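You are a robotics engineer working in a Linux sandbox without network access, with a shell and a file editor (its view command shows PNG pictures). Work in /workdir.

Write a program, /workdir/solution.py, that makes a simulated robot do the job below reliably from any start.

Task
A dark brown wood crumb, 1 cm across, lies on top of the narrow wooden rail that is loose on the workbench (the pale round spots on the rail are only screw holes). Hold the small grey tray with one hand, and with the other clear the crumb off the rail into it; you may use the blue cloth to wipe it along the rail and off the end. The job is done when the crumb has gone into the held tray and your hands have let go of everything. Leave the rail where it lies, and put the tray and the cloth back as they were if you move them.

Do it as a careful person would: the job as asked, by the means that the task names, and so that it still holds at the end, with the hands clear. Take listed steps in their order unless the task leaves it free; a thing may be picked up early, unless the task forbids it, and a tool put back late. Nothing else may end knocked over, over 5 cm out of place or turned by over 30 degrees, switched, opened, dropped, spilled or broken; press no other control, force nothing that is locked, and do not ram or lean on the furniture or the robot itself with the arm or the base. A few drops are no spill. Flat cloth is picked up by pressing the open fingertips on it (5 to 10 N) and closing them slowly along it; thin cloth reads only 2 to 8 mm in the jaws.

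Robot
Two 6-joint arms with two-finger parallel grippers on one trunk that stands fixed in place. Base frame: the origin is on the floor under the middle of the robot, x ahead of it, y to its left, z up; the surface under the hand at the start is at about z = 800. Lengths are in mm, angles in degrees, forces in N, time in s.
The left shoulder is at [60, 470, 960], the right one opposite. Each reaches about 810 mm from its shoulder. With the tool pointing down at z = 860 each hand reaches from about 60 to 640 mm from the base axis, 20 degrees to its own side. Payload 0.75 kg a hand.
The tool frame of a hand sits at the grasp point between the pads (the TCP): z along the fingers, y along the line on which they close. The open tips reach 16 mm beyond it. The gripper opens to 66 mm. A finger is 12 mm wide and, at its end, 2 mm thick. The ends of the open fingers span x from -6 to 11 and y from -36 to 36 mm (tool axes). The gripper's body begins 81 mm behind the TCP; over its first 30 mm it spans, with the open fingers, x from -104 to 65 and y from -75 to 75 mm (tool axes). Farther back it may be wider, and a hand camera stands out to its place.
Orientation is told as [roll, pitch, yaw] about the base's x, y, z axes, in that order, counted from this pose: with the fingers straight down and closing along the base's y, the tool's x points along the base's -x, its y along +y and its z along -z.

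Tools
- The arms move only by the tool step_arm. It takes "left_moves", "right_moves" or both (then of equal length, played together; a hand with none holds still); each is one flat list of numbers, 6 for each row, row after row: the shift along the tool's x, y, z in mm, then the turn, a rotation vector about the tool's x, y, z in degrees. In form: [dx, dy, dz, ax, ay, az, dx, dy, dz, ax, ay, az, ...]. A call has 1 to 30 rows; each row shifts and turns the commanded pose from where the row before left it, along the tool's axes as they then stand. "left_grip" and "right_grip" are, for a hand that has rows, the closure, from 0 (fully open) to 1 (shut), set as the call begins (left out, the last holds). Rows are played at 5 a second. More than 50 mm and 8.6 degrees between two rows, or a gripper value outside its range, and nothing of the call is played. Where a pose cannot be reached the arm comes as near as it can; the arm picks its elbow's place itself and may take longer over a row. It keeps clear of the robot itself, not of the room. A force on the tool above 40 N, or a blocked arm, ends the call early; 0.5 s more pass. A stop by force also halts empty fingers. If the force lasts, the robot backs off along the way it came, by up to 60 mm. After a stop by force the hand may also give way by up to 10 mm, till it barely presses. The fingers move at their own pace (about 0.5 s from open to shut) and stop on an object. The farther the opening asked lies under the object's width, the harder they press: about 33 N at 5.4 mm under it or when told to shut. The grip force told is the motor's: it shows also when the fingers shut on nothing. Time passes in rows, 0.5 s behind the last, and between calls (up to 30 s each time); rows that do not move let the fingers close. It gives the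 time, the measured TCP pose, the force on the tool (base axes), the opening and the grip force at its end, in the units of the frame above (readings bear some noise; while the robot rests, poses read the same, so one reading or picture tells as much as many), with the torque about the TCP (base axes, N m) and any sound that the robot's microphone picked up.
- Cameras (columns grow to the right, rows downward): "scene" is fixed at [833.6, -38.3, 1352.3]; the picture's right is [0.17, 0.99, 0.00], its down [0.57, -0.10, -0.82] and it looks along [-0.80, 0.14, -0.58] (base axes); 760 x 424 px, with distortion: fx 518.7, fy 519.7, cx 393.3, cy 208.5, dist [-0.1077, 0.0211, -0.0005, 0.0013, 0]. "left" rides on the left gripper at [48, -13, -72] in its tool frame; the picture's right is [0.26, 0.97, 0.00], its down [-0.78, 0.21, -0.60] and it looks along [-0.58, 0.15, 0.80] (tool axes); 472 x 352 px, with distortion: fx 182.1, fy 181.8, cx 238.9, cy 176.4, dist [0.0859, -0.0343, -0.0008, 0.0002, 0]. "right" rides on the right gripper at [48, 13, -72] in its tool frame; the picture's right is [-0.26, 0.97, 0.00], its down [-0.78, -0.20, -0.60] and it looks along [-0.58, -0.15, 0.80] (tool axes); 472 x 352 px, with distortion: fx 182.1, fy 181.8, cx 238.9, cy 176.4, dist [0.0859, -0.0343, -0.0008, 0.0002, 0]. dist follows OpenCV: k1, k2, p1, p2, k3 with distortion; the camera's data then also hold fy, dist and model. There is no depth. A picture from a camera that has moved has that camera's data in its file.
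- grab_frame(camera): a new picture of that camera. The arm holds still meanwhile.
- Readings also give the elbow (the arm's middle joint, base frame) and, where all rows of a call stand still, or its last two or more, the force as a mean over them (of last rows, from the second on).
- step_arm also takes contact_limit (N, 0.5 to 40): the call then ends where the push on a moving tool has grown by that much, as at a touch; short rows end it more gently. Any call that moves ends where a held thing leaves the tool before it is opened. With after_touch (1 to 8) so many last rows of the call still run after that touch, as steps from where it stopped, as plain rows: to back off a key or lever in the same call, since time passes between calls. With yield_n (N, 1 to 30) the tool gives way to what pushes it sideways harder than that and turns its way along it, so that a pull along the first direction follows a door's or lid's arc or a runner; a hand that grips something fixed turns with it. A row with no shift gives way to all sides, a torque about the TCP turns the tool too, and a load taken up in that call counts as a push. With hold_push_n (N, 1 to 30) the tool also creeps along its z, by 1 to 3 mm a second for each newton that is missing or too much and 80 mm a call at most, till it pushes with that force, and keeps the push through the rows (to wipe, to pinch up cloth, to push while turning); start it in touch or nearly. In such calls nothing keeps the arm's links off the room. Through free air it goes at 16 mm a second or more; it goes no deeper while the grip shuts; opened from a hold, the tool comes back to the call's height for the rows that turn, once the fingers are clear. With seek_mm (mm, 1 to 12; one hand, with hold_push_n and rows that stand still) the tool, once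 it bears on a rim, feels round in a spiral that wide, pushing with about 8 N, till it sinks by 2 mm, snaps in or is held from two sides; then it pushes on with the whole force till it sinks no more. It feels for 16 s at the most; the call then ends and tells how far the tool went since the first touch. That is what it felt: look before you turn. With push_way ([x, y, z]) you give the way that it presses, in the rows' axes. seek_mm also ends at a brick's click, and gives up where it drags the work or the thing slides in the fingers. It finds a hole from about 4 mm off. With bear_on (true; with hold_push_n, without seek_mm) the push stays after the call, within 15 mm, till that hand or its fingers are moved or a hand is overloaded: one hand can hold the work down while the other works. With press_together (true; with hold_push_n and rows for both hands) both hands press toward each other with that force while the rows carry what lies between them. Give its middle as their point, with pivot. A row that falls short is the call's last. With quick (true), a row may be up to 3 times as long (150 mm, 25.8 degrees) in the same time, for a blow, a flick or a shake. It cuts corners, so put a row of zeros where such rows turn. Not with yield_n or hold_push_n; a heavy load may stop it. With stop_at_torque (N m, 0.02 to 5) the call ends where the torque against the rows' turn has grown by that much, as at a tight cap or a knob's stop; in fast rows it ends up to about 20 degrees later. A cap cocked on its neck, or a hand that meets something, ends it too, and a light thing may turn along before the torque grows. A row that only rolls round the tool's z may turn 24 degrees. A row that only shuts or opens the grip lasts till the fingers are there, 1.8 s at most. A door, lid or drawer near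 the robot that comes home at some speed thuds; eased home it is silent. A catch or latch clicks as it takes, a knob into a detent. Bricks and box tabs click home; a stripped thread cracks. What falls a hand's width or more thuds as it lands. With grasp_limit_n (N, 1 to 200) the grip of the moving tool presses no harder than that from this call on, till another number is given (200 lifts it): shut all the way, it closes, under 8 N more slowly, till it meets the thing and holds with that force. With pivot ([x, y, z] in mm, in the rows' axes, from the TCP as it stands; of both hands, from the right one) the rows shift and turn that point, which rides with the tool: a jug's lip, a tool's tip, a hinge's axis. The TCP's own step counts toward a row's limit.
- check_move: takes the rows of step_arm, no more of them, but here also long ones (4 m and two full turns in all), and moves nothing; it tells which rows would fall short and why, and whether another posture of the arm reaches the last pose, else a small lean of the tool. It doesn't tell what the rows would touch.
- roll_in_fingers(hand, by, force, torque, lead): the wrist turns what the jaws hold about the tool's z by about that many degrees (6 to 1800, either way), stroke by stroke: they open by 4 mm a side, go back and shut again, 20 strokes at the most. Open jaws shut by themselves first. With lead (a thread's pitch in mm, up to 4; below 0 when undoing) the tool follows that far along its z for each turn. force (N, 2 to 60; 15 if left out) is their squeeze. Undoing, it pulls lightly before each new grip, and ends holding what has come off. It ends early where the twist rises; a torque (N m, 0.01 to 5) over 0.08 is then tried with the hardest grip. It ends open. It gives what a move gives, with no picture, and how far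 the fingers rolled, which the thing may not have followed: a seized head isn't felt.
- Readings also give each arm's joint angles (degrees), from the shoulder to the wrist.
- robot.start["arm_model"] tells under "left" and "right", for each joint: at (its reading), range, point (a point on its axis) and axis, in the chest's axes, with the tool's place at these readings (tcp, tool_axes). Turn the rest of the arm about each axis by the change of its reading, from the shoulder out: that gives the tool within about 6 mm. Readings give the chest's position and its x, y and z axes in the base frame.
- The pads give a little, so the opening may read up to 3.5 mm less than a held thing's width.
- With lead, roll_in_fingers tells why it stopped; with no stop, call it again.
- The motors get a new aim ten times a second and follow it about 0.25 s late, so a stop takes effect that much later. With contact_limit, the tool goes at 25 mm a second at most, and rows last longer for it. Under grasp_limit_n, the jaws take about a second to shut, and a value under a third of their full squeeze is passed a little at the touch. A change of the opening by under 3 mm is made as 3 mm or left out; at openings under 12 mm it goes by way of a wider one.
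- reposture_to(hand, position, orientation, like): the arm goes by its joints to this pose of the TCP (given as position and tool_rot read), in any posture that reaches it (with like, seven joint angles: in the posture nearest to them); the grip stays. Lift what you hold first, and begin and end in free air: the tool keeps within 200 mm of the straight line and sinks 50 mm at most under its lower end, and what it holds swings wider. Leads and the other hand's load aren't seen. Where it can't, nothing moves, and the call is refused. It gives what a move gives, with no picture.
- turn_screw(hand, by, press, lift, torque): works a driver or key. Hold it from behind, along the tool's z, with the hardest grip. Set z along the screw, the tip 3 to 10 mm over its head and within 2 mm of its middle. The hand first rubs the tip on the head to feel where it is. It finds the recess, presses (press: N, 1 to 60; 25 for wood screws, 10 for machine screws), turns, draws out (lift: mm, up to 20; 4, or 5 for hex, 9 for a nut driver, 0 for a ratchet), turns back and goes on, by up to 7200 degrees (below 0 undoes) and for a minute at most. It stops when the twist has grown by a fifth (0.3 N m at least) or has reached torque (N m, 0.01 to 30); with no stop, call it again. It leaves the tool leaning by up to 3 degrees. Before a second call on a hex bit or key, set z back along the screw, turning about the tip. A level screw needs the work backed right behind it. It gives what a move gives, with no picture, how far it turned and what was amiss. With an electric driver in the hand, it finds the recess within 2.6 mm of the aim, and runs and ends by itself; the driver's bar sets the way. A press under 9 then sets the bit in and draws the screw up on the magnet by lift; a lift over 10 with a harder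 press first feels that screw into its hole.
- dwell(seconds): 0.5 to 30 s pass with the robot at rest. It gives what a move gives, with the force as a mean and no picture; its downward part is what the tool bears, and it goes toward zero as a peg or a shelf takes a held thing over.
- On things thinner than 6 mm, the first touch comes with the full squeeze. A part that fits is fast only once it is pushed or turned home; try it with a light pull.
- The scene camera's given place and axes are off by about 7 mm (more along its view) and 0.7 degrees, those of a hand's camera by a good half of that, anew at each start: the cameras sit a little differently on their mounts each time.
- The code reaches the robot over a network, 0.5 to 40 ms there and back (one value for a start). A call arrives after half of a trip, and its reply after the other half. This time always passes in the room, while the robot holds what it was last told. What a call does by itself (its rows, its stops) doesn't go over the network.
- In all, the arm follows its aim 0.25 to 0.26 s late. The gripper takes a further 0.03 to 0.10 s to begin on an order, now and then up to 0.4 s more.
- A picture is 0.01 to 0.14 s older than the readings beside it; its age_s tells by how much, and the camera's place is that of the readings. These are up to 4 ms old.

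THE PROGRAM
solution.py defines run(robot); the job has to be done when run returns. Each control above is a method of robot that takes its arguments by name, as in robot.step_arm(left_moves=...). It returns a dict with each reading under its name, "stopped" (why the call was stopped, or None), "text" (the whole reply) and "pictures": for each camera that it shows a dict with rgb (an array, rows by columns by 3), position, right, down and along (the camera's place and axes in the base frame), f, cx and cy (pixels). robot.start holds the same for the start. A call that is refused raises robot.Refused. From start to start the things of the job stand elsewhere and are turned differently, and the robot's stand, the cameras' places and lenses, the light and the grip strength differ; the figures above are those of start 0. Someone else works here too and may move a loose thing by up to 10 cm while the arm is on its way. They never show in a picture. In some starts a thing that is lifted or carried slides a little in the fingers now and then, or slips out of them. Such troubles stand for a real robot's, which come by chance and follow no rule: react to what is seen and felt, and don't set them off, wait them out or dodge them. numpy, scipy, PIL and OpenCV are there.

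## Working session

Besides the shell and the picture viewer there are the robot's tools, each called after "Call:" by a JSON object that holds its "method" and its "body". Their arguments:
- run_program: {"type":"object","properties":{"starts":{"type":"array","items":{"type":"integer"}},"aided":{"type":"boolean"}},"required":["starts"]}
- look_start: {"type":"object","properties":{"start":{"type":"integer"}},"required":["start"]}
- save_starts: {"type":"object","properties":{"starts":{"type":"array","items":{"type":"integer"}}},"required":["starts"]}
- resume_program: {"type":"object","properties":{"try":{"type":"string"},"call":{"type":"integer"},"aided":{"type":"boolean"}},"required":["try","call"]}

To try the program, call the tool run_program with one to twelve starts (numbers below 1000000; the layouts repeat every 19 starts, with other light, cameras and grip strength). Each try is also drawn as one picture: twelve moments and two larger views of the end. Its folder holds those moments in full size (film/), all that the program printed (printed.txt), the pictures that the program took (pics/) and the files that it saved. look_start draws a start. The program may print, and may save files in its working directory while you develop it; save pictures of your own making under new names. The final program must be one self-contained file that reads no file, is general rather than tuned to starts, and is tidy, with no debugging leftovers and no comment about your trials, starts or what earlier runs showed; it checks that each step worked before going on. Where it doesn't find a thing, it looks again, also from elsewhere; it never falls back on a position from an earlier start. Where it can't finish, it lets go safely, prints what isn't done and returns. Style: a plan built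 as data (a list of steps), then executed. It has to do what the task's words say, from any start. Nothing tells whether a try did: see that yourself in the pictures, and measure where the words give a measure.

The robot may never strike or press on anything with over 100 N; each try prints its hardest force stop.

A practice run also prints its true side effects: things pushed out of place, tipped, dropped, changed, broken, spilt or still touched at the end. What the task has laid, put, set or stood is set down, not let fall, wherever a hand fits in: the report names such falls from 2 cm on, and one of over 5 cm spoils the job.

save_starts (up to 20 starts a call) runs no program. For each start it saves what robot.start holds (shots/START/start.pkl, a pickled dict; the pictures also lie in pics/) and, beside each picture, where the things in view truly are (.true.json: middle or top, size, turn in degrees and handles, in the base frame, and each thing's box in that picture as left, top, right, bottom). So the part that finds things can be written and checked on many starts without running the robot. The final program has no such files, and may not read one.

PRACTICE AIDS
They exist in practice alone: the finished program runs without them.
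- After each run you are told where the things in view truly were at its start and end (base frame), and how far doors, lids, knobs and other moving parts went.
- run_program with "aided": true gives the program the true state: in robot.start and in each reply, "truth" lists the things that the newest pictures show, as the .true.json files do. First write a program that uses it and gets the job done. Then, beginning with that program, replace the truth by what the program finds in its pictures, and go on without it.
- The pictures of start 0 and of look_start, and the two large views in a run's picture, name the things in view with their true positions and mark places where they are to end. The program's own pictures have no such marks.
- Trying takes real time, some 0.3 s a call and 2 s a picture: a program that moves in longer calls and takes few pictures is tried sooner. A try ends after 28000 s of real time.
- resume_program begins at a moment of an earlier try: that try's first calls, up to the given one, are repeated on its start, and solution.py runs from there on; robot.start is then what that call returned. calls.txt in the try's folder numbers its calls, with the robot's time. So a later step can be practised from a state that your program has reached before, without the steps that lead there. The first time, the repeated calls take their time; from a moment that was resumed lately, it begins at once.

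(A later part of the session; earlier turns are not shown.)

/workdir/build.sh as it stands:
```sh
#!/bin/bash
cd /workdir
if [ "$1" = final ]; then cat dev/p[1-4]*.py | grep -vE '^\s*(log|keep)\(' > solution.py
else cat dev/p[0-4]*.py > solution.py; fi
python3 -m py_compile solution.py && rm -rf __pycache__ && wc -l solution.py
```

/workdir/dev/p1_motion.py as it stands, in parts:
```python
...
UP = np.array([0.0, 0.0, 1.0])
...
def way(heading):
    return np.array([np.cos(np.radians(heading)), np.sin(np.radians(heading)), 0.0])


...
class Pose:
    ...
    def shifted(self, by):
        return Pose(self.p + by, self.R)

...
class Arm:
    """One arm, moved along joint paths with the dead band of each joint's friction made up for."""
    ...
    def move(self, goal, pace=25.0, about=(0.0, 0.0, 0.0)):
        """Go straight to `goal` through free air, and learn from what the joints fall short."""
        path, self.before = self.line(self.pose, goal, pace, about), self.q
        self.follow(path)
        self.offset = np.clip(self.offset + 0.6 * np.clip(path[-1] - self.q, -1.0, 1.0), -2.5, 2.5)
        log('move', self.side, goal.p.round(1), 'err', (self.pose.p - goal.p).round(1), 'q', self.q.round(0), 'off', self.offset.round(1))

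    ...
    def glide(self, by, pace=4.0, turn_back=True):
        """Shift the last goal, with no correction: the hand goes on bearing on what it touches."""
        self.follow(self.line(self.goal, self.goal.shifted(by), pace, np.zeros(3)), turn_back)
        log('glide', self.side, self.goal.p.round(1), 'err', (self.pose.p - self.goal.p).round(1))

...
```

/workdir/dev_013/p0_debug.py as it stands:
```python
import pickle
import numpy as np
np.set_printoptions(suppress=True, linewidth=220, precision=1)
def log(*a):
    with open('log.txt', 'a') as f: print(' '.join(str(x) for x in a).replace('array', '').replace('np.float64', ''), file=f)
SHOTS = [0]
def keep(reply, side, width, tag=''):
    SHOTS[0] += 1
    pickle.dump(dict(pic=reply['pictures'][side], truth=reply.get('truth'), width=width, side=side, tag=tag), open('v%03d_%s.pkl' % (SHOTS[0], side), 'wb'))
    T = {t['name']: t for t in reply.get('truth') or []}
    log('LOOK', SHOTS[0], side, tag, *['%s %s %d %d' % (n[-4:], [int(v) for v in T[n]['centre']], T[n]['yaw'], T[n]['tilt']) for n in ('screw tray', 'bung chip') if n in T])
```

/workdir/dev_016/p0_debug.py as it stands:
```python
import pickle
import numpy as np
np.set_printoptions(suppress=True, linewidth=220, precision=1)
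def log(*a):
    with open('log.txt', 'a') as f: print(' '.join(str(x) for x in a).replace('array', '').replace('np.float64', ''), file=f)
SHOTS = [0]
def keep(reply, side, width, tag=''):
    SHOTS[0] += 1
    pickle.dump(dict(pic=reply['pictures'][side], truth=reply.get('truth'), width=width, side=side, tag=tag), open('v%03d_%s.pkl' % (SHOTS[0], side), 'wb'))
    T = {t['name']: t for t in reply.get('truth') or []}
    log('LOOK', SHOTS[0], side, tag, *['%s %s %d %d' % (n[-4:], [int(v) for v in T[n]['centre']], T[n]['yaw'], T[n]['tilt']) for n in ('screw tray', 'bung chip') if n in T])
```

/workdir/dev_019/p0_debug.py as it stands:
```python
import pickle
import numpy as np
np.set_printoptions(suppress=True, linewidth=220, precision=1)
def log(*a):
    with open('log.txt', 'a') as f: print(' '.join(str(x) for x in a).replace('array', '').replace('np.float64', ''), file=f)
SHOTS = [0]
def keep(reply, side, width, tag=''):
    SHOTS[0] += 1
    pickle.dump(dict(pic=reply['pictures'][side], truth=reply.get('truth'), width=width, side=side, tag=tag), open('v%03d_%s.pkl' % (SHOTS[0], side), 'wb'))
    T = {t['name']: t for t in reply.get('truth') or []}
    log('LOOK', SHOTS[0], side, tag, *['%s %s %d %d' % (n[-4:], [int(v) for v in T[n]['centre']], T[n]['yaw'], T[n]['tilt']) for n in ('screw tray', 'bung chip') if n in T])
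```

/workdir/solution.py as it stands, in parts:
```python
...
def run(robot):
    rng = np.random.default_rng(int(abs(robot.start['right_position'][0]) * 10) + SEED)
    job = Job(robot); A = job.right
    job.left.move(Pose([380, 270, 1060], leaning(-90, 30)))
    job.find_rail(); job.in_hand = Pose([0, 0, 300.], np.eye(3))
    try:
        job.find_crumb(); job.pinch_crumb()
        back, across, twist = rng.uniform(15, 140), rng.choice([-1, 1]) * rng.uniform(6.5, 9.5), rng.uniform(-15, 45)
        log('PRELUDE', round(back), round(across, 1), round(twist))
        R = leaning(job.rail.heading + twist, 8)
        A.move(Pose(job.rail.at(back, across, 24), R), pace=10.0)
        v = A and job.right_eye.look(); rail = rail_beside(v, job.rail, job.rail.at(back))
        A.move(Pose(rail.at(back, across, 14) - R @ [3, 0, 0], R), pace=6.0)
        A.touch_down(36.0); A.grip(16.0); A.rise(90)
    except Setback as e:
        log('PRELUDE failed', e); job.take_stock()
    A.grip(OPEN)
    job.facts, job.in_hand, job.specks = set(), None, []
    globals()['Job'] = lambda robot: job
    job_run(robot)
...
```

```bash
cd /workdir; ./build.sh; ls runs/026_start10 runs/026_start10/film | head -80; grep -nE 'STEP|SETBACK|STOP|pinch choice|PRELUDE' runs/026_start10/log.txt | cut -c1-220 | head -80
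```

```text
1371 solution.py
runs/026_start10:
calls.txt
film
film.png
log.txt
pics
printed.txt
solution.py
v001_right.pkl
v002_right.pkl
v003_right.pkl
v004_right.pkl
v005_right.pkl
v006_right.pkl
v007_right.pkl
v008_right.pkl
v009_right.pkl
v010_right.pkl
v011_right.pkl
v012_left.pkl
v013_left.pkl
v014_left.pkl
v015_left.pkl
v016_left.pkl
v017_left.pkl
v018_left.pkl
v019_left.pkl
v020_left.pkl
v021_left.pkl
v022_left.pkl
v023_left.pkl
v024_left.pkl
v025_left.pkl
v026_right.pkl
v027_left.pkl
v028_right.pkl
v029_right.pkl
v030_left.pkl
v031_left.pkl
v032_left.pkl
v033_right.pkl
v034_right.pkl
v035_left.pkl
v036_left.pkl
v037_right.pkl
v038_right.pkl
v039_left.pkl
v040_right.pkl
v041_right.pkl
v042_left.pkl
v043_right.pkl
v044_right.pkl
v045_left.pkl
v046_right.pkl
v047_right.pkl
v048_left.pkl

runs/026_start10/film:
00_0s.png
01_20s.png
02_35s.png
03_47s.png
04_63s.png
05_85s.png
06_103s.png
07_122s.png
08_146s.png
09_162s.png
10_193s.png
11_218s.png
75:PRELUDE 93 -9.5 38
97:STEP find the rail
103:STEP find the tray
111:STEP take hold of the tray
130:STEP bring the tray to the rail
138:SETBACK the tray has slid in the fingers
139:STEP set the slid tray down
148:STEP find the tray
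157:STEP take hold of the tray
176:STEP bring the tray to the rail
184:STEP find the crumb
189:STEP pick up the fallen crumb
191:pinch choice 90 -6 1 12.4 ((94.02404632913951), (-23.382386297706407))
192:STOP right stopped in row 20 (right hand): the force on the tool passed its limit at 40 N (the readings are from after the stop); the commanded pose is now the measured one
193:SETBACK the right hand was stopped on its way
197:STEP pick up the fallen crumb
200:pinch choice 90 -6 1 12.4 ((94.02404632913951), (-23.382386297706407))
208:STOP right stopped in row 2 (right hand): the force on the tool passed its limit at 40 N (the readings are from after the stop); the commanded pose is now the measured one
209:SETBACK the right hand was stopped on its way
213:STEP pick up the fallen crumb
216:pinch choice 90 -6 1 9.9 ((86.06614958334787), (-22.113305894303977))
217:STOP right stopped in row 2 (right hand): the force on the tool passed its limit at 40 N (the readings are from after the stop); the commanded pose is now the measured one
218:SETBACK the right hand was stopped on its way
222:STEP pick up the fallen crumb
225:pinch choice 90 -6 1 9.9 ((86.06614958334787), (-22.113305894303977))
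226:STOP right stopped in row 2 (right hand): the force on the tool passed its limit at 40 N (the readings are from after the stop); the commanded pose is now the measured one
227:SETBACK the right hand was stopped on its way
231:STEP pick up the fallen crumb
234:pinch choice 90 -6 1 9.9 ((86.06614958334787), (-22.113305894303977))
242:STOP right stopped in row 2 (right hand): the force on the tool passed its limit at 40 N (the readings are from after the stop); the commanded pose is now the measured one
243:SETBACK the right hand was stopped on its way
247:STEP pick up the fallen crumb
250:pinch choice 90 -6 1 11.4 ((86.33877666409975), (-22.888523757206094))
251:STOP right stopped in row 2 (right hand): the force on the tool passed its limit at 40 N (the readings are from after the stop); the commanded pose is now the measured one
252:SETBACK the right hand was stopped on its way
256:STEP pick up the fallen crumb
259:pinch choice 90 -6 1 11.4 ((86.33877666409975), (-22.888523757206094))
267:STOP right stopped in row 2 (right hand): the force on the tool passed its limit at 40 N (the readings are from after the stop); the commanded pose is now the measured one
268:SETBACK the right hand was stopped on its way
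272:STEP pick up the fallen crumb
275:pinch choice 90 -6 1 9.8 ((86.79397208293157), (-22.06552803665284))
283:STOP right stopped in row 2 (right hand): the force on the tool passed its limit at 40 N (the readings are from after the stop); the commanded pose is now the measured one
284:SETBACK the right hand was stopped on its way
288:STEP pick up the fallen crumb
291:pinch choice 90 -6 1 9.6 ((86.66422851003789), (-21.988198050635816))
299:STOP right stopped in row 2 (right hand): the force on the tool passed its limit at 40 N (the readings are from after the stop); the commanded pose is now the measured one
300:SETBACK the right hand was stopped on its way
304:STEP pick up the fallen crumb
307:pinch choice 90 -6 1 10.3 ((85.73639999825886), (-22.30405669071598))
315:STOP right stopped in row 2 (right hand): the force on the tool passed its limit at 40 N (the readings are from after the stop); the commanded pose is now the measured one
316:SETBACK the right hand was stopped on its way
321:STOP right stopped in row 3 (right hand): the force on the tool passed its limit at 40 N (the readings are from after the stop); the commanded pose is now the measured one
322:STOP right stopped in row 3 (right hand): the force on the tool passed its limit at 40 N (the readings are from after the stop); the commanded pose is now the measured one
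```

```bash
cd /workdir; sed -n 184,235p runs/026_start10/log.txt | cut -c1-260; tail -12 runs/026_start10/log.txt | cut -c1-260; cat runs/026_start10/printed.txt | tail -8; grep -n "" runs/026_start10/calls.txt | sed -n 150,175p | cut -c1-250
```

```text
STEP find the crumb
move right [464.5 -43.6 948. ] err [-1.2  0.3 -2. ] q [ 39.  34.  64.  25.  64. 122.] off [ 0.2 -0.1 -0.4 -0.4 -0.   0.2]
LOOK 26 right  tray [457, 105, 831] -2 1 chip [485, -77, 802] 134 96
rail (([465.1,  19.1, 838. ]), (89.2), True)
spots [(0.08, ([ 70.8, -13.5])), (0.07, ([195.9,   7.7])), (0.06, ([253.8,   5.8]))] [(1.04, ([487.3, -75.3, 802.5])), (0.08, ([481.9,  20.8, 802.5])), (0.06, ([441. , -36.2, 802.5]))]
STEP pick up the fallen crumb
grip right 19.0 -> 18.9
pinch choice 90 -6 1 12.4 ((94.02404632913951), (-23.382386297706407))
STOP right stopped in row 20 (right hand): the force on the tool passed its limit at 40 N (the readings are from after the stop); the commanded pose is now the measured one
SETBACK the right hand was stopped on its way
LOOK 27 left  tray [458, 104, 831] -2 1 chip [485, -77, 802] 134 96
held fit 0.63
in hand True width 1.9 [-63.    9.4   9.4] lean 34.4
STEP pick up the fallen crumb
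move right [509.8 -73.9 875. ] err [-0.8 -0.6  1.4] q [43. 55. 33. -3. 87. 46.] off [ 0.   0.6 -0.6 -0.   0.6 -0.2]
grip right 19.0 -> 18.9
pinch choice 90 -6 1 12.4 ((94.02404632913951), (-23.382386297706407))
move right [510.5 -75.6 855. ] err [-1.3 -0.5 -2.8] q [43. 56. 36. -4. 84. 44.] off [-0.   0.7 -1.1 -0.1  0.9 -0.3]
LOOK 28 right  tray [458, 104, 831] -2 1 chip [485, -77, 802] 134 96
rail (([459.5, -33. , 838. ]), (91.3), False)
spots [(0.36, ([ 85.4, -14.3])), (0.07, ([137.6, -11. ])), (0.07, ([154.1, -10.8]))] [(1.22, ([484.9, -67.8, 802.5])), (0.22, ([504.7,  66.5, 802.5])), (0.21, ([491.9,  62.4, 802.5]))]
move right [508.1 -68.1 818. ] err [ 0.6 -0.2 -0.8] q [43. 60. 36. -4. 81. 44.] off [ 0.   0.1 -0.5 -0.1  0.3 -0.2]
LOOK 29 right  tray [458, 104, 831] -2 1 chip [485, -77, 802] 134 96
near [(1.17, ([-2.5,  1.1,  0. ]))]
STOP right stopped in row 2 (right hand): the force on the tool passed its limit at 40 N (the readings are from after the stop); the commanded pose is now the measured one
SETBACK the right hand was stopped on its way
LOOK 30 left  tray [458, 104, 831] -2 1 chip [485, -77, 802] 134 96
held fit 0.63
in hand True width 1.9 [-63.    9.4   9.4] lean 34.4
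STEP pick up the fallen crumb
move right [509.4 -65.1 875. ] err [-0.   0.1 -2.5] q [44. 59. 26. -4. 90. 44.] off [ 0.  -0.6  0.6 -0.  -0.6 -0. ]
grip right 19.0 -> 18.9
pinch choice 90 -6 1 9.9 ((86.06614958334787), (-22.113305894303977))
STOP right stopped in row 2 (right hand): the force on the tool passed its limit at 40 N (the readings are from after the stop); the commanded pose is now the measured one
SETBACK the right hand was stopped on its way
LOOK 31 left  tray [458, 104, 830] -2 1 chip [485, -77, 802] 134 96
held fit 0.63
in hand True width 1.9 [-63.    9.3   9.5] lean 34.3
STEP pick up the fallen crumb
move right [507.3 -62.9 875. ] err [0.5 1.4 0.5] q [44. 58. 28. -4. 89. 43.] off [-0.  -0.4  0.6 -0.  -0.4 -0.1]
grip right 19.0 -> 18.9
pinch choice 90 -6 1 9.9 ((86.06614958334787), (-22.113305894303977))
STOP right stopped in row 2 (right hand): the force on the tool passed its limit at 40 N (the readings are from after the stop); the commanded pose is now the measured one
SETBACK the right hand was stopped on its way
LOOK 32 left  tray [457, 104, 830] -2 1 chip [485, -77, 802] 134 96
held fit 0.6
in hand True width 1.9 [-63.    9.3   9.8] lean 34.3
STEP pick up the fallen crumb
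move right [508.1 -62.6 875. ] err [-0.  -0.  -4.7] q [44. 57. 30. -4. 87. 43.] off [-0.  -0.1 -0.3  0.   0.4 -0. ]
grip right 19.0 -> 18.9
pinch choice 90 -6 1 9.9 ((86.06614958334787), (-22.113305894303977))
move right [505.7 -66.1 855. ] err [ 0.9  2.2 -2.9] q [44. 58. 32. -4. 85. 42.] off [-0.  -0.7  0.3 -0.   0.2 -0. ]
LOOK 47 right  tray [456, 104, 829] -2 0 chip [485, -77, 802] 134 96
near [(1.18, ([-2.1,  0.8, -0. ]))]
STOP right stopped in row 2 (right hand): the force on the tool passed its limit at 40 N (the readings are from after the stop); the commanded pose is now the measured one
SETBACK the right hand was stopped on its way
LOOK 48 left  tray [456, 104, 829] -2 0 chip [485, -77, 802] 134 96
held fit 0.63
in hand True width 1.9 [-63.1   9.3   9.3] lean 34.1
move right [509.4 -65.2 875. ] err [-0.3 -0.1 -5.5] q [43. 57. 30. -4. 87. 43.] off [-0.   0.3 -0.6  0.1  0.6 -0.1]
STOP right stopped in row 3 (right hand): the force on the tool passed its limit at 40 N (the readings are from after the stop); the commanded pose is now the measured one
STOP right stopped in row 3 (right hand): the force on the tool passed its limit at 40 N (the readings are from after the stop); the commanded pose is now the measured one
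move right [484.  -90.8 970. ] err [-0.6  1.2 -2.9] q [43. 46. 34. -2. 96. 48.] off [-0.  -0.1 -0.1 -0.1  0.1  0.1]
move left [390.2 115.7 970. ] err [-3.4  0.6  0.3] q [ 36.  12.  96.  32.  57. 110.] off [-0.1  0.1 -0.6 -0.2  0.   0.3]
Setback (pick up the fallen crumb): the right hand was stopped on its way
Setback (pick up the fallen crumb): the right hand was stopped on its way
Setback (pick up the fallen crumb): the right hand was stopped on its way
Setback (pick up the fallen crumb): the right hand was stopped on its way
Setback (pick up the fallen crumb): the right hand was stopped on its way
Setback: the right hand was stopped on its way
Setback: the right hand was stopped on its way
Not done: could not pick up the fallen crumb. The crumb is not in the tray. The tray is not known to be back in its place.
150:150 158.2 s step_arm
151:151 158.2 s grab_frame
152:152 160.0 s step_arm
153:153 160.0 s grab_frame
154:154 161.3 s step_arm
155:155 162.3 s dwell
156:156 162.3 s grab_frame
157:157 164.7 s step_arm
158:158 165.6 s step_arm
159:159 167.8 s step_arm
160:160 168.8 s dwell
161:161 168.8 s grab_frame
162:162 169.8 s step_arm
163:163 170.8 s step_arm
164:164 173.0 s step_arm
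165:165 173.0 s grab_frame
166:166 174.8 s step_arm
167:167 174.8 s grab_frame
168:168 175.9 s step_arm
169:169 176.9 s dwell
170:170 176.9 s grab_frame
171:171 179.3 s step_arm
172:172 180.2 s step_arm
173:173 182.2 s step_arm
174:174 182.2 s grab_frame
175:175 183.9 s step_arm
```

View /workdir/runs/026_start10/film.png

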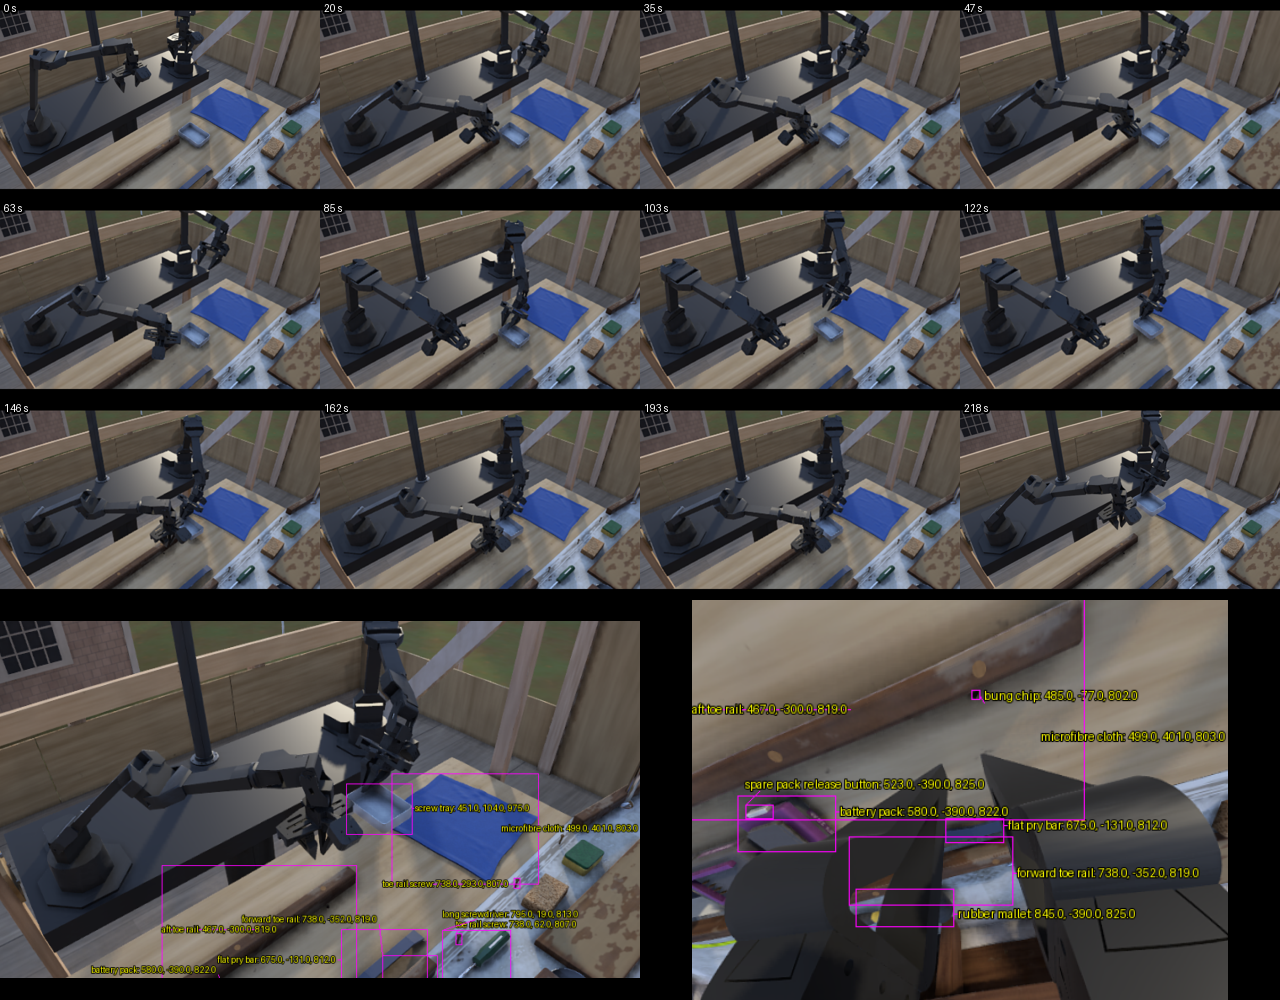

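```bash
cd /workdir
for f in runs/0{1[3-9],2*}_start*/log.txt; do n=$(grep -c '^STOP' $f); if [ $n -gt 0 ]; then echo "== $f $n"; grep -B3 '^STOP' $f | grep -E '^(move|STOP)' | cut -c1-130 | head -6; fi; done
echo; python3 - <<'E'
import re,glob,numpy as np
for f in sorted(glob.glob('/workdir/runs/0[12]*_start*/log.txt')):
    n=int(f.split('/')[-2][:3])
    if n<13: continue
    q={'left':[], 'right':[]}
    for l in open(f):
        m=re.match(r'move (\w+) .* q \[(.*?)\]',l)
        if m: q[m.group(1)].append([float(x) for x in m.group(2).split()])
    print(f.split('/')[-2], {s:(min(x[2] for x in v) if v else None) for s,v in q.items()}, end='; ')
E
```

```text
== runs/014_start10/log.txt 4
STOP left stopped in row 6 (left hand): the force on the tool passed its limit at 40 N (the readings are from after the stop); the
STOP left stopped in row 6 (left hand): the force on the tool passed its limit at 40 N (the readings are from after the stop); the
move left [551.2  55.4 831.1] err [ 2.4 -2.2  3.6] q [ 33.  63.  31.  23.  74. 118.] off [-0.1 -0.   0.4 -0.1 -0.5 -0.2]
move left [553.6  53.2 828.5] err [ 0.7 -0.1  1.1] q [ 33.  63.  31.  23.  74. 118.] off [-0.1 -0.1  0.7 -0.  -0.6 -0.2]
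STOP left stopped in row 3 (left hand): the force on the tool passed its limit at 40 N (the readings are from after the stop); the
move right [478.4   6.8 875. ] err [-0.  -0.6 -1.8] q [42. 48. 52. 21. 62. 40.] off [-0.2 -2.5 -0.1 -0.6 -0.   0.1]
== runs/018_start15/log.txt 2
STOP left stopped in row 17 (left hand): the force on the tool passed its limit at 47 N (the readings are from after the stop); th
STOP left stopped in row 16 (left hand): the force on the tool passed its limit at 48 N (the readings are from after the stop); th
== runs/018_start17/log.txt 2
STOP left stopped in row 15 (left hand): the force on the tool passed its limit at 51 N (the readings are from after the stop); th
STOP left stopped in row 15 (left hand): the force on the tool passed its limit at 47 N (the readings are from after the stop); th
== runs/020_start11/log.txt 4
STOP right stopped in row 30 (right hand): the arm was blocked; the commanded pose is now the measured one
STOP right stopped in row 3 (right hand): the arm was blocked (forearm on something outside); the commanded pose is now the measur
STOP right stopped in row 2 (right hand): the arm was blocked (forearm on something outside); the commanded pose is now the measur
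STOP right stopped in row 2 (right hand): the arm was blocked (forearm on something outside); the commanded pose is now the measur
== runs/021_start11/log.txt 1
move right [425.6 -50.  864. ] err [-0.5 -0.  -0.9] q [ 47.  41.  62.   6.  71. 133.] off [-0.1 -0.2  0.8 -0.1 -0.4 -0.1]
move right [360.  60. 875.] err [ 1.9 -0.1 -3.2] q [ 53.  44.  61.  26.  60. 118.] off [-0.1 -0.5  1.   0.2 -0.4 -0.3]
STOP right stopped in row 7 (right hand): the held thing left the tool; the commanded pose is now the measured one
== runs/021_start17/log.txt 2
move right [418.6 -81.  850.8] err [-0.9  0.3 -0.1] q [ 48.  41.  65.  -0.  74. 139.] off [-0.1  0.2 -0.1 -0.1 -0.  -0.1]
move right [417.6 -80.7 864. ] err [-0.2 -0.1 -0.9] q [ 48.  40.  64.  -0.  76. 139.] off [-0.1  0.2 -0.2 -0.1  0.1 -0.1]
STOP right stopped in row 10 (right hand): the held thing left the tool; the commanded pose is now the measured one
STOP right stopped in row 4 (right hand): the held thing left the tool; the commanded pose is now the measured one
== runs/022_start34/log.txt 1
move right [421.2 -84.6 864. ] err [-0.9  0.1 -0.6] q [ 45.  35.  73.   6.  67. 130.] off [ 0.1  0.3 -0.5 -0.3  0.3  0.2]
STOP right stopped in row 10 (right hand): the held thing left the tool; the commanded pose is now the measured one
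== runs/023_start17/log.txt 1
move right [420.3 -80.6 851.5] err [-1.3  0.6 -0.7] q [ 45.  36.  74.   7.  64. 133.] off [-0.   0.2 -0.1 -0.1  0.1  0.1]
STOP right stopped in row 3 (right hand): the held thing left the tool; the commanded pose is now the measured one
== runs/023_start53/log.txt 1
move right [335.4 103.5 863.9] err [ 0.9 -2.8 -2.4] q [ 59.  45.  60.  19.  52. 139.] off [ 0.   0.2 -0.6  0.2  0.4  0.1]
STOP right stopped in row 6 (right hand): the held thing left the tool; the commanded pose is now the measured one
== runs/023_start55/log.txt 2
move right [418.5 -80.6 864. ] err [-0.1  0.1  0.2] q [ 45.  35.  73.   6.  66. 134.] off [-0.   0.2 -0.3 -0.4  0.1  0.2]
STOP right stopped in row 9 (right hand): the held thing left the tool; the commanded pose is now the measured one
move right [389.5  47.8 864. ] err [0.1 0.2 1.2] q [ 53.  51.  46.  13.  72. 132.] off [ 0.1  0.3 -0.4 -0.1  0.1  0.2]
STOP right stopped in row 8 (right hand): the held thing left the tool; the commanded pose is now the measured one
== runs/024_start53/log.txt 2
move right [ 421.3 -102.6  864. ] err [-1.1 -0.9 -0.9] q [ 43.  32.  78.   6.  64. 129.] off [ 0.   0.6 -1.2 -0.2  0.7  0.4]
move right [ 420.2 -103.6  864. ] err [0.6 0.4 0.6] q [ 43.  32.  78.   6.  65. 129.] off [ 0.1  0.6 -1.1 -0.3  0.7  0.4]
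STOP right stopped in row 19 (right hand): the held thing left the tool; the commanded pose is now the measured one
STOP right stopped in row 6 (right hand): the force on the tool passed its limit at 40 N (the readings are from after the stop); t
== runs/024_start55/log.txt 1
move right [ 422.5 -101.4  864. ] err [-0.6 -0.2  0.3] q [ 43.  33.  77.   6.  65. 132.] off [ 0.   0.4 -0.7 -0.4  0.4  0.2]
move right [ 421.9 -101.6  864. ] err [0.1 0.1 0.8] q [ 43.  33.  76.   6.  65. 132.] off [ 0.   0.4 -0.6 -0.4  0.3  0.3]
STOP right stopped in row 16 (right hand): the held thing left the tool; the commanded pose is now the measured one
== runs/025_start12/log.txt 1
STOP right stopped in row 10 (right hand): the held thing left the tool; the commanded pose is now the measured one
== runs/026_start10/log.txt 12
STOP right stopped in row 20 (right hand): the force on the tool passed its limit at 40 N (the readings are from after the stop); 
move right [508.1 -68.1 818. ] err [ 0.6 -0.2 -0.8] q [43. 60. 36. -4. 81. 44.] off [ 0.   0.1 -0.5 -0.1  0.3 -0.2]
STOP right stopped in row 2 (right hand): the force on the tool passed its limit at 40 N (the readings are from after the stop); t
move right [509.4 -65.1 875. ] err [-0.   0.1 -2.5] q [44. 59. 26. -4. 90. 44.] off [ 0.  -0.6  0.6 -0.  -0.6 -0. ]
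STOP right stopped in row 2 (right hand): the force on the tool passed its limit at 40 N (the readings are from after the stop); t
move right [507.3 -62.9 875. ] err [0.5 1.4 0.5] q [44. 58. 28. -4. 89. 43.] off [-0.  -0.4  0.6 -0.  -0.4 -0.1]

013_start10 {'left': 80.0, 'right': 44.0}; 013_start5 {'left': 47.0, 'right': 63.0}; 013_start6 {'left': 52.0, 'right': 36.0}; 013_start8 {'left': 93.0, 'right': 57.0}; 014_start1 {'left': 64.0, 'right': 62.0}; 014_start10 {'left': 26.0, 'right': 43.0}; 014_start11 {'left': 100.0, 'right': 59.0}; 014_start13 {'left': 49.0, 'right': 40.0}; 014_start8 {'left': 89.0, 'right': 54.0}; 014_start9 {'left': 56.0, 'right': 62.0}; 015_start0 {'left': 66.0, 'right': 58.0}; 015_start10 {'left': 71.0, 'right': 41.0}; 015_start12 {'left': 59.0, 'right': 58.0}; 015_start13 {'left': 54.0, 'right': 40.0}; 015_start14 {'left': 65.0, 'right': 59.0}; 015_start2 {'left': 56.0, 'right': 72.0}; 015_start3 {'left': 49.0, 'right': 43.0}; 015_start4 {'left': 100.0, 'right': 58.0}; 015_start7 {'left': 90.0, 'right': 60.0}; 015_start9 {'left': 76.0, 'right': 59.0}; 016_start15 {'left': 80.0, 'right': 72.0}; 016_start16 {'left': 72.0, 'right': 57.0}; 016_start17 {'left': 71.0, 'right': 72.0}; 016_start18 {'left': 88.0, 'right': 55.0}; 016_start3 {'left': 61.0, 'right': 12.0}; 016_start4 {'left': 99.0, 'right': 59.0}; 017_start15 {'left': 80.0, 'right': 73.0}; 017_start17 {'left': 78.0, 'right': 91.0}; 017_start3 {'left': 55.0, 'right': 36.0}; 018_start15 {'left': 100.0, 'right': 90.0}; 018_start17 {'left': 99.0, 'right': 91.0}; 019_start15 {'left': 77.0, 'right': 73.0}; 019_start17 {'left': 49.0, 'right': 72.0}; 020_start11 {'left': 102.0, 'right': 46.0}; 020_start15 {'left': 102.0, 'right': 44.0}; 020_start17 {'left': 102.0, 'right': 46.0}; 020_start5 {'left':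 102.0, 'right': 24.0}; 021_start11 {'left': 102.0, 'right': 25.0}; 021_start15 {'left': 102.0, 'right': 61.0}; 021_start17 {'left': 102.0, 'right': 42.0}; 021_start5 {'left': 102.0, 'right': 43.0}; 022_start15 {'left': 100.0, 'right': 65.0}; 022_start17 {'left': 51.0, 'right': 72.0}; 022_start34 {'left': 100.0, 'right': 47.0}; 022_start36 {'left': 51.0, 'right': 72.0}; 023_start17 {'left': 48.0, 'right': 36.0}; 023_start36 {'left': 50.0, 'right': 61.0}; 023_start53 {'left': 100.0, 'right': 59.0}; 023_start55 {'left': 50.0, 'right': 46.0}; 024_start17 {'left': 102.0, 'right': 61.0}; 024_start34 {'left': 102.0, 'right': 61.0}; 024_start53 {'left': 102.0, 'right': 37.0}; 024_start55 {'left': 102.0, 'right': 45.0}; 025_start1 {'left': 64.0, 'right': 45.0}; 025_start12 {'left': 60.0, 'right': 53.0}; 025_start14 {'left': 66.0, 'right': 58.0}; 025_start3 {'left': 54.0, 'right': 27.0}; 025_start6 {'left': 44.0, 'right': 30.0}; 025_start9 {'left': 77.0, 'right': 57.0}; 026_start10 {'left': 80.0, 'right': 26.0}; 026_start13 {'left': 54.0, 'right': 37.0}; 026_start18 {'left': 90.0, 'right': 44.0}; 026_start2 {'left': 56.0, 'right': 67.0}; 026_start3 {'left': 52.0, 'right': 32.0}; 026_start7 {'left': 89.0, 'right': 49.0}; 
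```

```bash
cd /workdir; cat > dev/t_stop.py <<'E'

def run(robot):
    log(list(robot.start.keys()))
    A = Arm(robot, 'right')
    orig = robot.step_arm
    class R:
        start = robot.start
        def step_arm(self, **k):
            r = orig(**k)
            log('   rows', len(k['right_moves']) // 6, 'p', np.array(r['right_position']), 'F', np.array(r['right_ft_force']), 'q', np.array(r['right_joint angles']), (r['stopped'] or '')[:20], r['text'][:400].replace('\n', ' ') if r['stopped'] else '')
            return r
    A.robot = R()
    def tryit(name, f):
        log(name)
        try: f(); return True
        except Setback as e: log('  setback'); return False
    base = A.pose
    log('base', base.p, base.heading)
    for name, by in (('up', [0, 0, 30]), ('down', [0, 0, 10]), ('down again', [0, 0, 10]), ('down again', [0, 0, 10]), ('up', [0, 0, 30]), ('down+out', [4, 4, 10]), ('up', [0, 0, 30]), ('down+in', [-4, -4, 10]),
                     ('up', [0, 0, 30]), ('down', [0, 0, 0]), ('down again', [0, 0, 0])):
        tryit(name, lambda: A.move(base.shifted(np.array(by, float)), pace=8.0))
    for k in range(5):
        tryit('glide', lambda: A.glide(-2 * UP))
    for k in range(2):
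        tryit('up', lambda: A.move(base.shifted(UP * 50), pace=8.0))
    for k in range(3):
        tryit('in', lambda: A.move(base.shifted(UP * 70 - way(45) * 80), pace=25.0))
E
cat dev/p0_debug.py dev/p1_motion.py dev/t_stop.py > solution.py; sed -n 140,156p runs/026_start10/calls.txt
```

```text
140 148.7 s step_arm
141 149.8 s dwell
142 149.8 s grab_frame
143 150.9 s step_arm
144 151.8 s step_arm
145 153.6 s step_arm
146 154.7 s dwell
147 154.7 s grab_frame
148 155.4 s step_arm
149 156.4 s step_arm
150 158.2 s step_arm
151 158.2 s grab_frame
152 160.0 s step_arm
153 160.0 s grab_frame
154 161.3 s step_arm
155 162.3 s dwell
156 162.3 s grab_frame
```

Call:
{"method": "resume_program", "body": {"try": "026_start10", "call": 152}}

```text
start 10: the program ran to its end; ended at 183 s after 21 calls; force stops 8, the hardest at 40 N; side effects: screw tray is still touched; picture: runs/027_start10/film.png
truly, at the start (base frame, mm): screw tray middle [504.0, 97.0, 816.0], turned 3.0 degrees; aft toe rail middle [470.0, -300.0, 819.0], turned 90.0 degrees; microfibre cloth middle [499.0, 401.0, 803.0], its own corners [[686.0, 256.0, 804.0], [643.0, 577.0, 803.0], [323.0, 540.0, 804.0], [365.0, 220.0, 803.0]], 100% lying open
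truly, at the end (base frame, mm): screw tray middle [456.0, 105.0, 829.0], turned -2.0 degrees; aft toe rail middle [467.0, -300.0, 819.0], turned 92.0 degrees; flat pry bar middle [675.0, -131.0, 812.0], turned 90.0 degrees; spare pack release button middle [523.0, -390.0, 825.0], slid to -0.0 (shut 0.0, open 4.0); microfibre cloth middle [499.0, 401.0, 803.0], its own corners [[686.0, 256.0, 804.0], [643.0, 577.0, 803.0], [323.0, 540.0, 804.0], [365.0, 220.0, 803.0]], 100% lying open; battery pack middle [580.0, -390.0, 822.0], turned 180.0 degrees; toe rail screw middle [738.0, 62.0, 807.0], turned 90.0 degrees; forward toe rail middle [738.0, -352.0, 819.0], turned 90.0 degrees; toe rail screw middle [738.0, 293.0, 807.0], turned 90.0 degrees; long screwdriver middle [795.0, 19.0, 813.0], turned -92.0 degrees; rubber mallet middle [845.0, -390.0, 825.0], turned 93.0 degrees; battery charger middle [610.0, -535.0, 824.0], turned 90.0 degrees
truly, parts that move: spare pack release button slides from 0 (shut) to 4 (open) mm: -0 at the start, -0 to -0 on the way, -0 at the end
```

```bash
cd /workdir; cut -c1-420 runs/027_start10/log.txt | grep -v '^STOP'
```

```text
['stopped', 'text', 't', 'left_position', 'left_tool_rot', 'left_ft_force', 'left_moment', 'left_gripper_width', 'left_gripper_force', 'left_joint angles', 'left_elbow', 'right_position', 'right_tool_rot', 'right_ft_force', 'right_moment', 'right_gripper_width', 'right_gripper_force', 'right_joint angles', 'right_elbow', "right joints allow a turn about the tool's z of", 'chest position', 'chest axes', 'stops so far'
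base [508.3 -65.9 819.3] -178.60000000000002
up
   rows 5 p [506.9 -66.7 865.6] F [-7.8 -7.4 -7.7] q [43.4 58.2  0.  32.4 -4.1 85.  42.2]  
move right [508.3 -65.9 849.3] err [ 0.3 -0.8  0.4] q [43. 58. 32. -4. 85. 42.] off [-0.  -0.1  0.3  0.1 -0.3 -0. ]
down
   rows 4 p [505.3 -67.7 837.2] F [-12.6 -11.9   2.5] q [43.4 58.9  0.  36.4 -4.1 80.7 42.6]  
move right [508.3 -65.9 829.3] err [-1.4 -1.8 -8. ] q [43. 59. 37. -4. 81. 43.] off [-0.  -0.3 -0.2  0.2  0.  -0.1]
down again
   rows 2 p [506.5 -65.5 847.8] F [28.6 26.8 -1.1] q [43.4 57.7  0.  36.9 -3.9 80.3 42.7]  
move right [508.3 -65.9 829.3] err [-0.   0.6  2.6] q [43. 58. 37. -4. 80. 43.] off [-0.   0.1 -0.7  0.2  0.4 -0.3]
down again
   rows 1 p [505.9 -66.  848.1] F [-20.4 -19.6  -2.4] q [43.4 57.5  0.  37.1 -3.9 80.4 42.7] stopped in row 1 (ri t: 164.5 left_position: [390.9, 124.3, 834.2] left_tool_rot: [0.3, 32.9, 89.8] left_ft_force: [5.9, -2.8, 0.5] left_moment: [0.08, 0.28, -0.23] left_gripper_width: 1.9 left_gripper_force: 32.8 left_joint angles: [35.5, 26.1, 0.0, 105.9, 47.1, 37.6, 89.6] left_elbow: [210.9, 361.8, 1202.8] right_position: 
  setback
up
   rows 3 p [506.3 -66.1 865.8] F [-25.9 -23.8  -1.9] q [43.4 57.2  0.  34.3 -3.9 83.5 42.1]  
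move right [508.3 -65.9 849.3] err [-0.2 -0.   0.6] q [43. 57. 34. -4. 84. 42.] off [-0.   0.4 -0.6 -0.   0.5  0.1]
down+out
   rows 4 p [510.2 -62.4 846.6] F [-25.7 -24.1  -0.3] q [43.4 61.1  0.  30.4 -3.9 84.  42.2]  
move right [512.3 -61.9 829.3] err [-0.4 -0.4  1.4] q [43. 61. 30. -4. 84. 42.] off [-0.   0.4 -0.5 -0.   0.3  0.1]
up
   rows 4 p [509.9 -63.2 856.8] F [-26.6 -24.9  -3.5] q [43.4 59.8  0.  31.  -4.  84.3 42.2] stopped in row 3 (ri t: 168.1 left_position: [390.5, 124.5, 833.9] left_tool_rot: [0.4, 32.8, 89.8] left_ft_force: [4.4, -2.6, 0.1] left_moment: [0.07, 0.24, -0.21] left_gripper_width: 1.9 left_gripper_force: 33.2 left_joint angles: [35.5, 26.1, 0.0, 106.0, 47.1, 37.6, 89.5] left_elbow: [210.9, 361.8, 1202.8] right_position: 
  setback
down+in
   rows 3 p [508.4 -64.9 852.2] F [-17.3 -15.2   0.4] q [43.4 59.1  0.  33.3 -4.  82.9 42.3] stopped in row 3 (ri t: 169.1 left_position: [390.5, 124.5, 833.8] left_tool_rot: [0.4, 32.9, 89.8] left_ft_force: [4.5, -2.1, 0.2] left_moment: [0.08, 0.27, -0.24] left_gripper_width: 1.9 left_gripper_force: 32.9 left_joint angles: [35.5, 26.1, 0.0, 106.0, 47.1, 37.5, 89.5] left_elbow: [210.9, 361.8, 1202.8] right_position: 
  setback
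up
   rows 3 p [507.6 -65.6 865.1] F [19.4 17.2 -4.4] q [43.5 57.7  0.  33.5 -4.1 83.8 42.3]  
move right [508.3 -65.9 849.3] err [ 1.1  0.5 -0.1] q [43. 58. 33. -4. 84. 42.] off [-0.   0.1 -0.3  0.1  0.4 -0.1]
down
   rows 5 p [506.6 -65.9 832.8] F [-5.9 -5.   2.8] q [43.5 58.8  0.  37.6 -4.  78.8 42.6]  
move right [508.3 -65.9 819.3] err [ 0.   0.1 -2.4] q [43. 59. 38. -4. 79. 43.] off [-0.   0.2 -0.7  0.1  0.8 -0.1]
down again
   rows 1 p [505.4 -66.9 832.2] F [-25.  -23.7  -1.2] q [43.5 59.   0.  37.2 -4.  79.7 42.6]  
move right [508.3 -65.9 819.3] err [-1.3 -1.  -3. ] q [43. 59. 37. -4. 80. 43.] off [-0.   0.  -0.7  0.1  0.7 -0.2]
glide
   rows 1 p [505.8 -66.4 831.3] F [-26.2 -24.7  -1.4] q [43.5 59.2  0.  37.  -4.  79.7 42.6]  
glide right [508.3 -65.9 817.3] err [-0.9 -0.5 -1.9]
glide
   rows 1 p [506.2 -66.1 829.5] F [-9.2 -7.8  2.9] q [43.5 59.6  0.  36.6 -4.  79.6 42.6]  
glide right [508.3 -65.9 815.3] err [-0.5 -0.2 -1.7]
glide
   rows 1 p [506.6 -65.6 829.2] F [-9.6 -9.   3.7] q [43.5 59.6  0.  36.6 -4.  79.4 42.6]  
glide right [508.3 -65.9 813.3] err [-0.1  0.3 -0. ]
glide
   rows 1 p [506.9 -65.3 825.6] F [9.5 8.3 4.2] q [43.5 59.7  0.  37.1 -4.  78.7 42.6]  
glide right [508.3 -65.9 811.3] err [ 0.3  0.7 -1.6]
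glide
   rows 1 p [506.6 -65.7 824.8] F [-0.6 -1.9  3.7] q [43.5 59.7  0.  37.3 -4.  78.6 42.6]  
glide right [508.3 -65.9 809.3] err [-0.   0.2 -0.4]
up
   rows 10 p [506.4 -64.4 885.8] F [2.4 2.4 4. ] q [43.5 58.5  0.  27.9 -3.7 88.8 42. ]  
move right [508.3 -65.9 869.3] err [-0.2  1.7  0.6] q [43. 59. 28. -4. 89. 42.] off [-0.1 -0.2 -0.2 -0.   0.5 -0.2]
up
   rows 1 p [505.4 -65.8 883.9] F [-11.6 -10.3  -1. ] q [43.5 57.9  0.  29.5 -3.7 88.1 41.6] stopped in row 1 (ri t: 180.0 left_position: [390.3, 124.5, 833.6] left_tool_rot: [0.2, 33.0, 89.7] left_ft_force: [2.6, -1.6, 0.7] left_moment: [0.0, 0.09, -0.03] left_gripper_width: 1.9 left_gripper_force: 33.0 left_joint angles: [35.5, 26.1, 0.0, 106.2, 47.5, 37.3, 89.1] left_elbow: [210.9, 361.8, 1202.8] right_position: [
  setback
in
   rows 5 p [ 449.4 -120.5  907.7] F [17.9 18.5  0.2] q [43.4 32.9  0.  71.3 -4.  70.3 43. ]  
move right [ 451.7 -122.5  889.3] err [-0.5  2.3  2.5] q [43. 33. 71. -4. 70. 43.] off [-0.1  0.4 -0.3 -0.1  0.5 -0. ]
in
   rows 1 p [ 449.2 -124.5  903.8] F [-17.4 -14.5  -3.1] q [43.2 33.5  0.  70.9 -4.2 71.5 43.2]  
move right [ 451.7 -122.5  889.3] err [-0.9 -2.1 -1.4] q [43. 34. 71. -4. 71. 43.] off [-0.1  0.3 -0.5  0.   0.4 -0.2]
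in
   rows 1 p [ 449.4 -123.8  903.6] F [-14.9 -14.5  -1.7] q [43.1 33.6  0.  70.8 -4.1 71.4 42.8]  
move right [ 451.7 -122.5  889.3] err [-0.7 -1.3 -1.6] q [43. 34. 71. -4. 71. 43.] off [-0.   0.3 -0.5  0.   0.2 -0.2]
```

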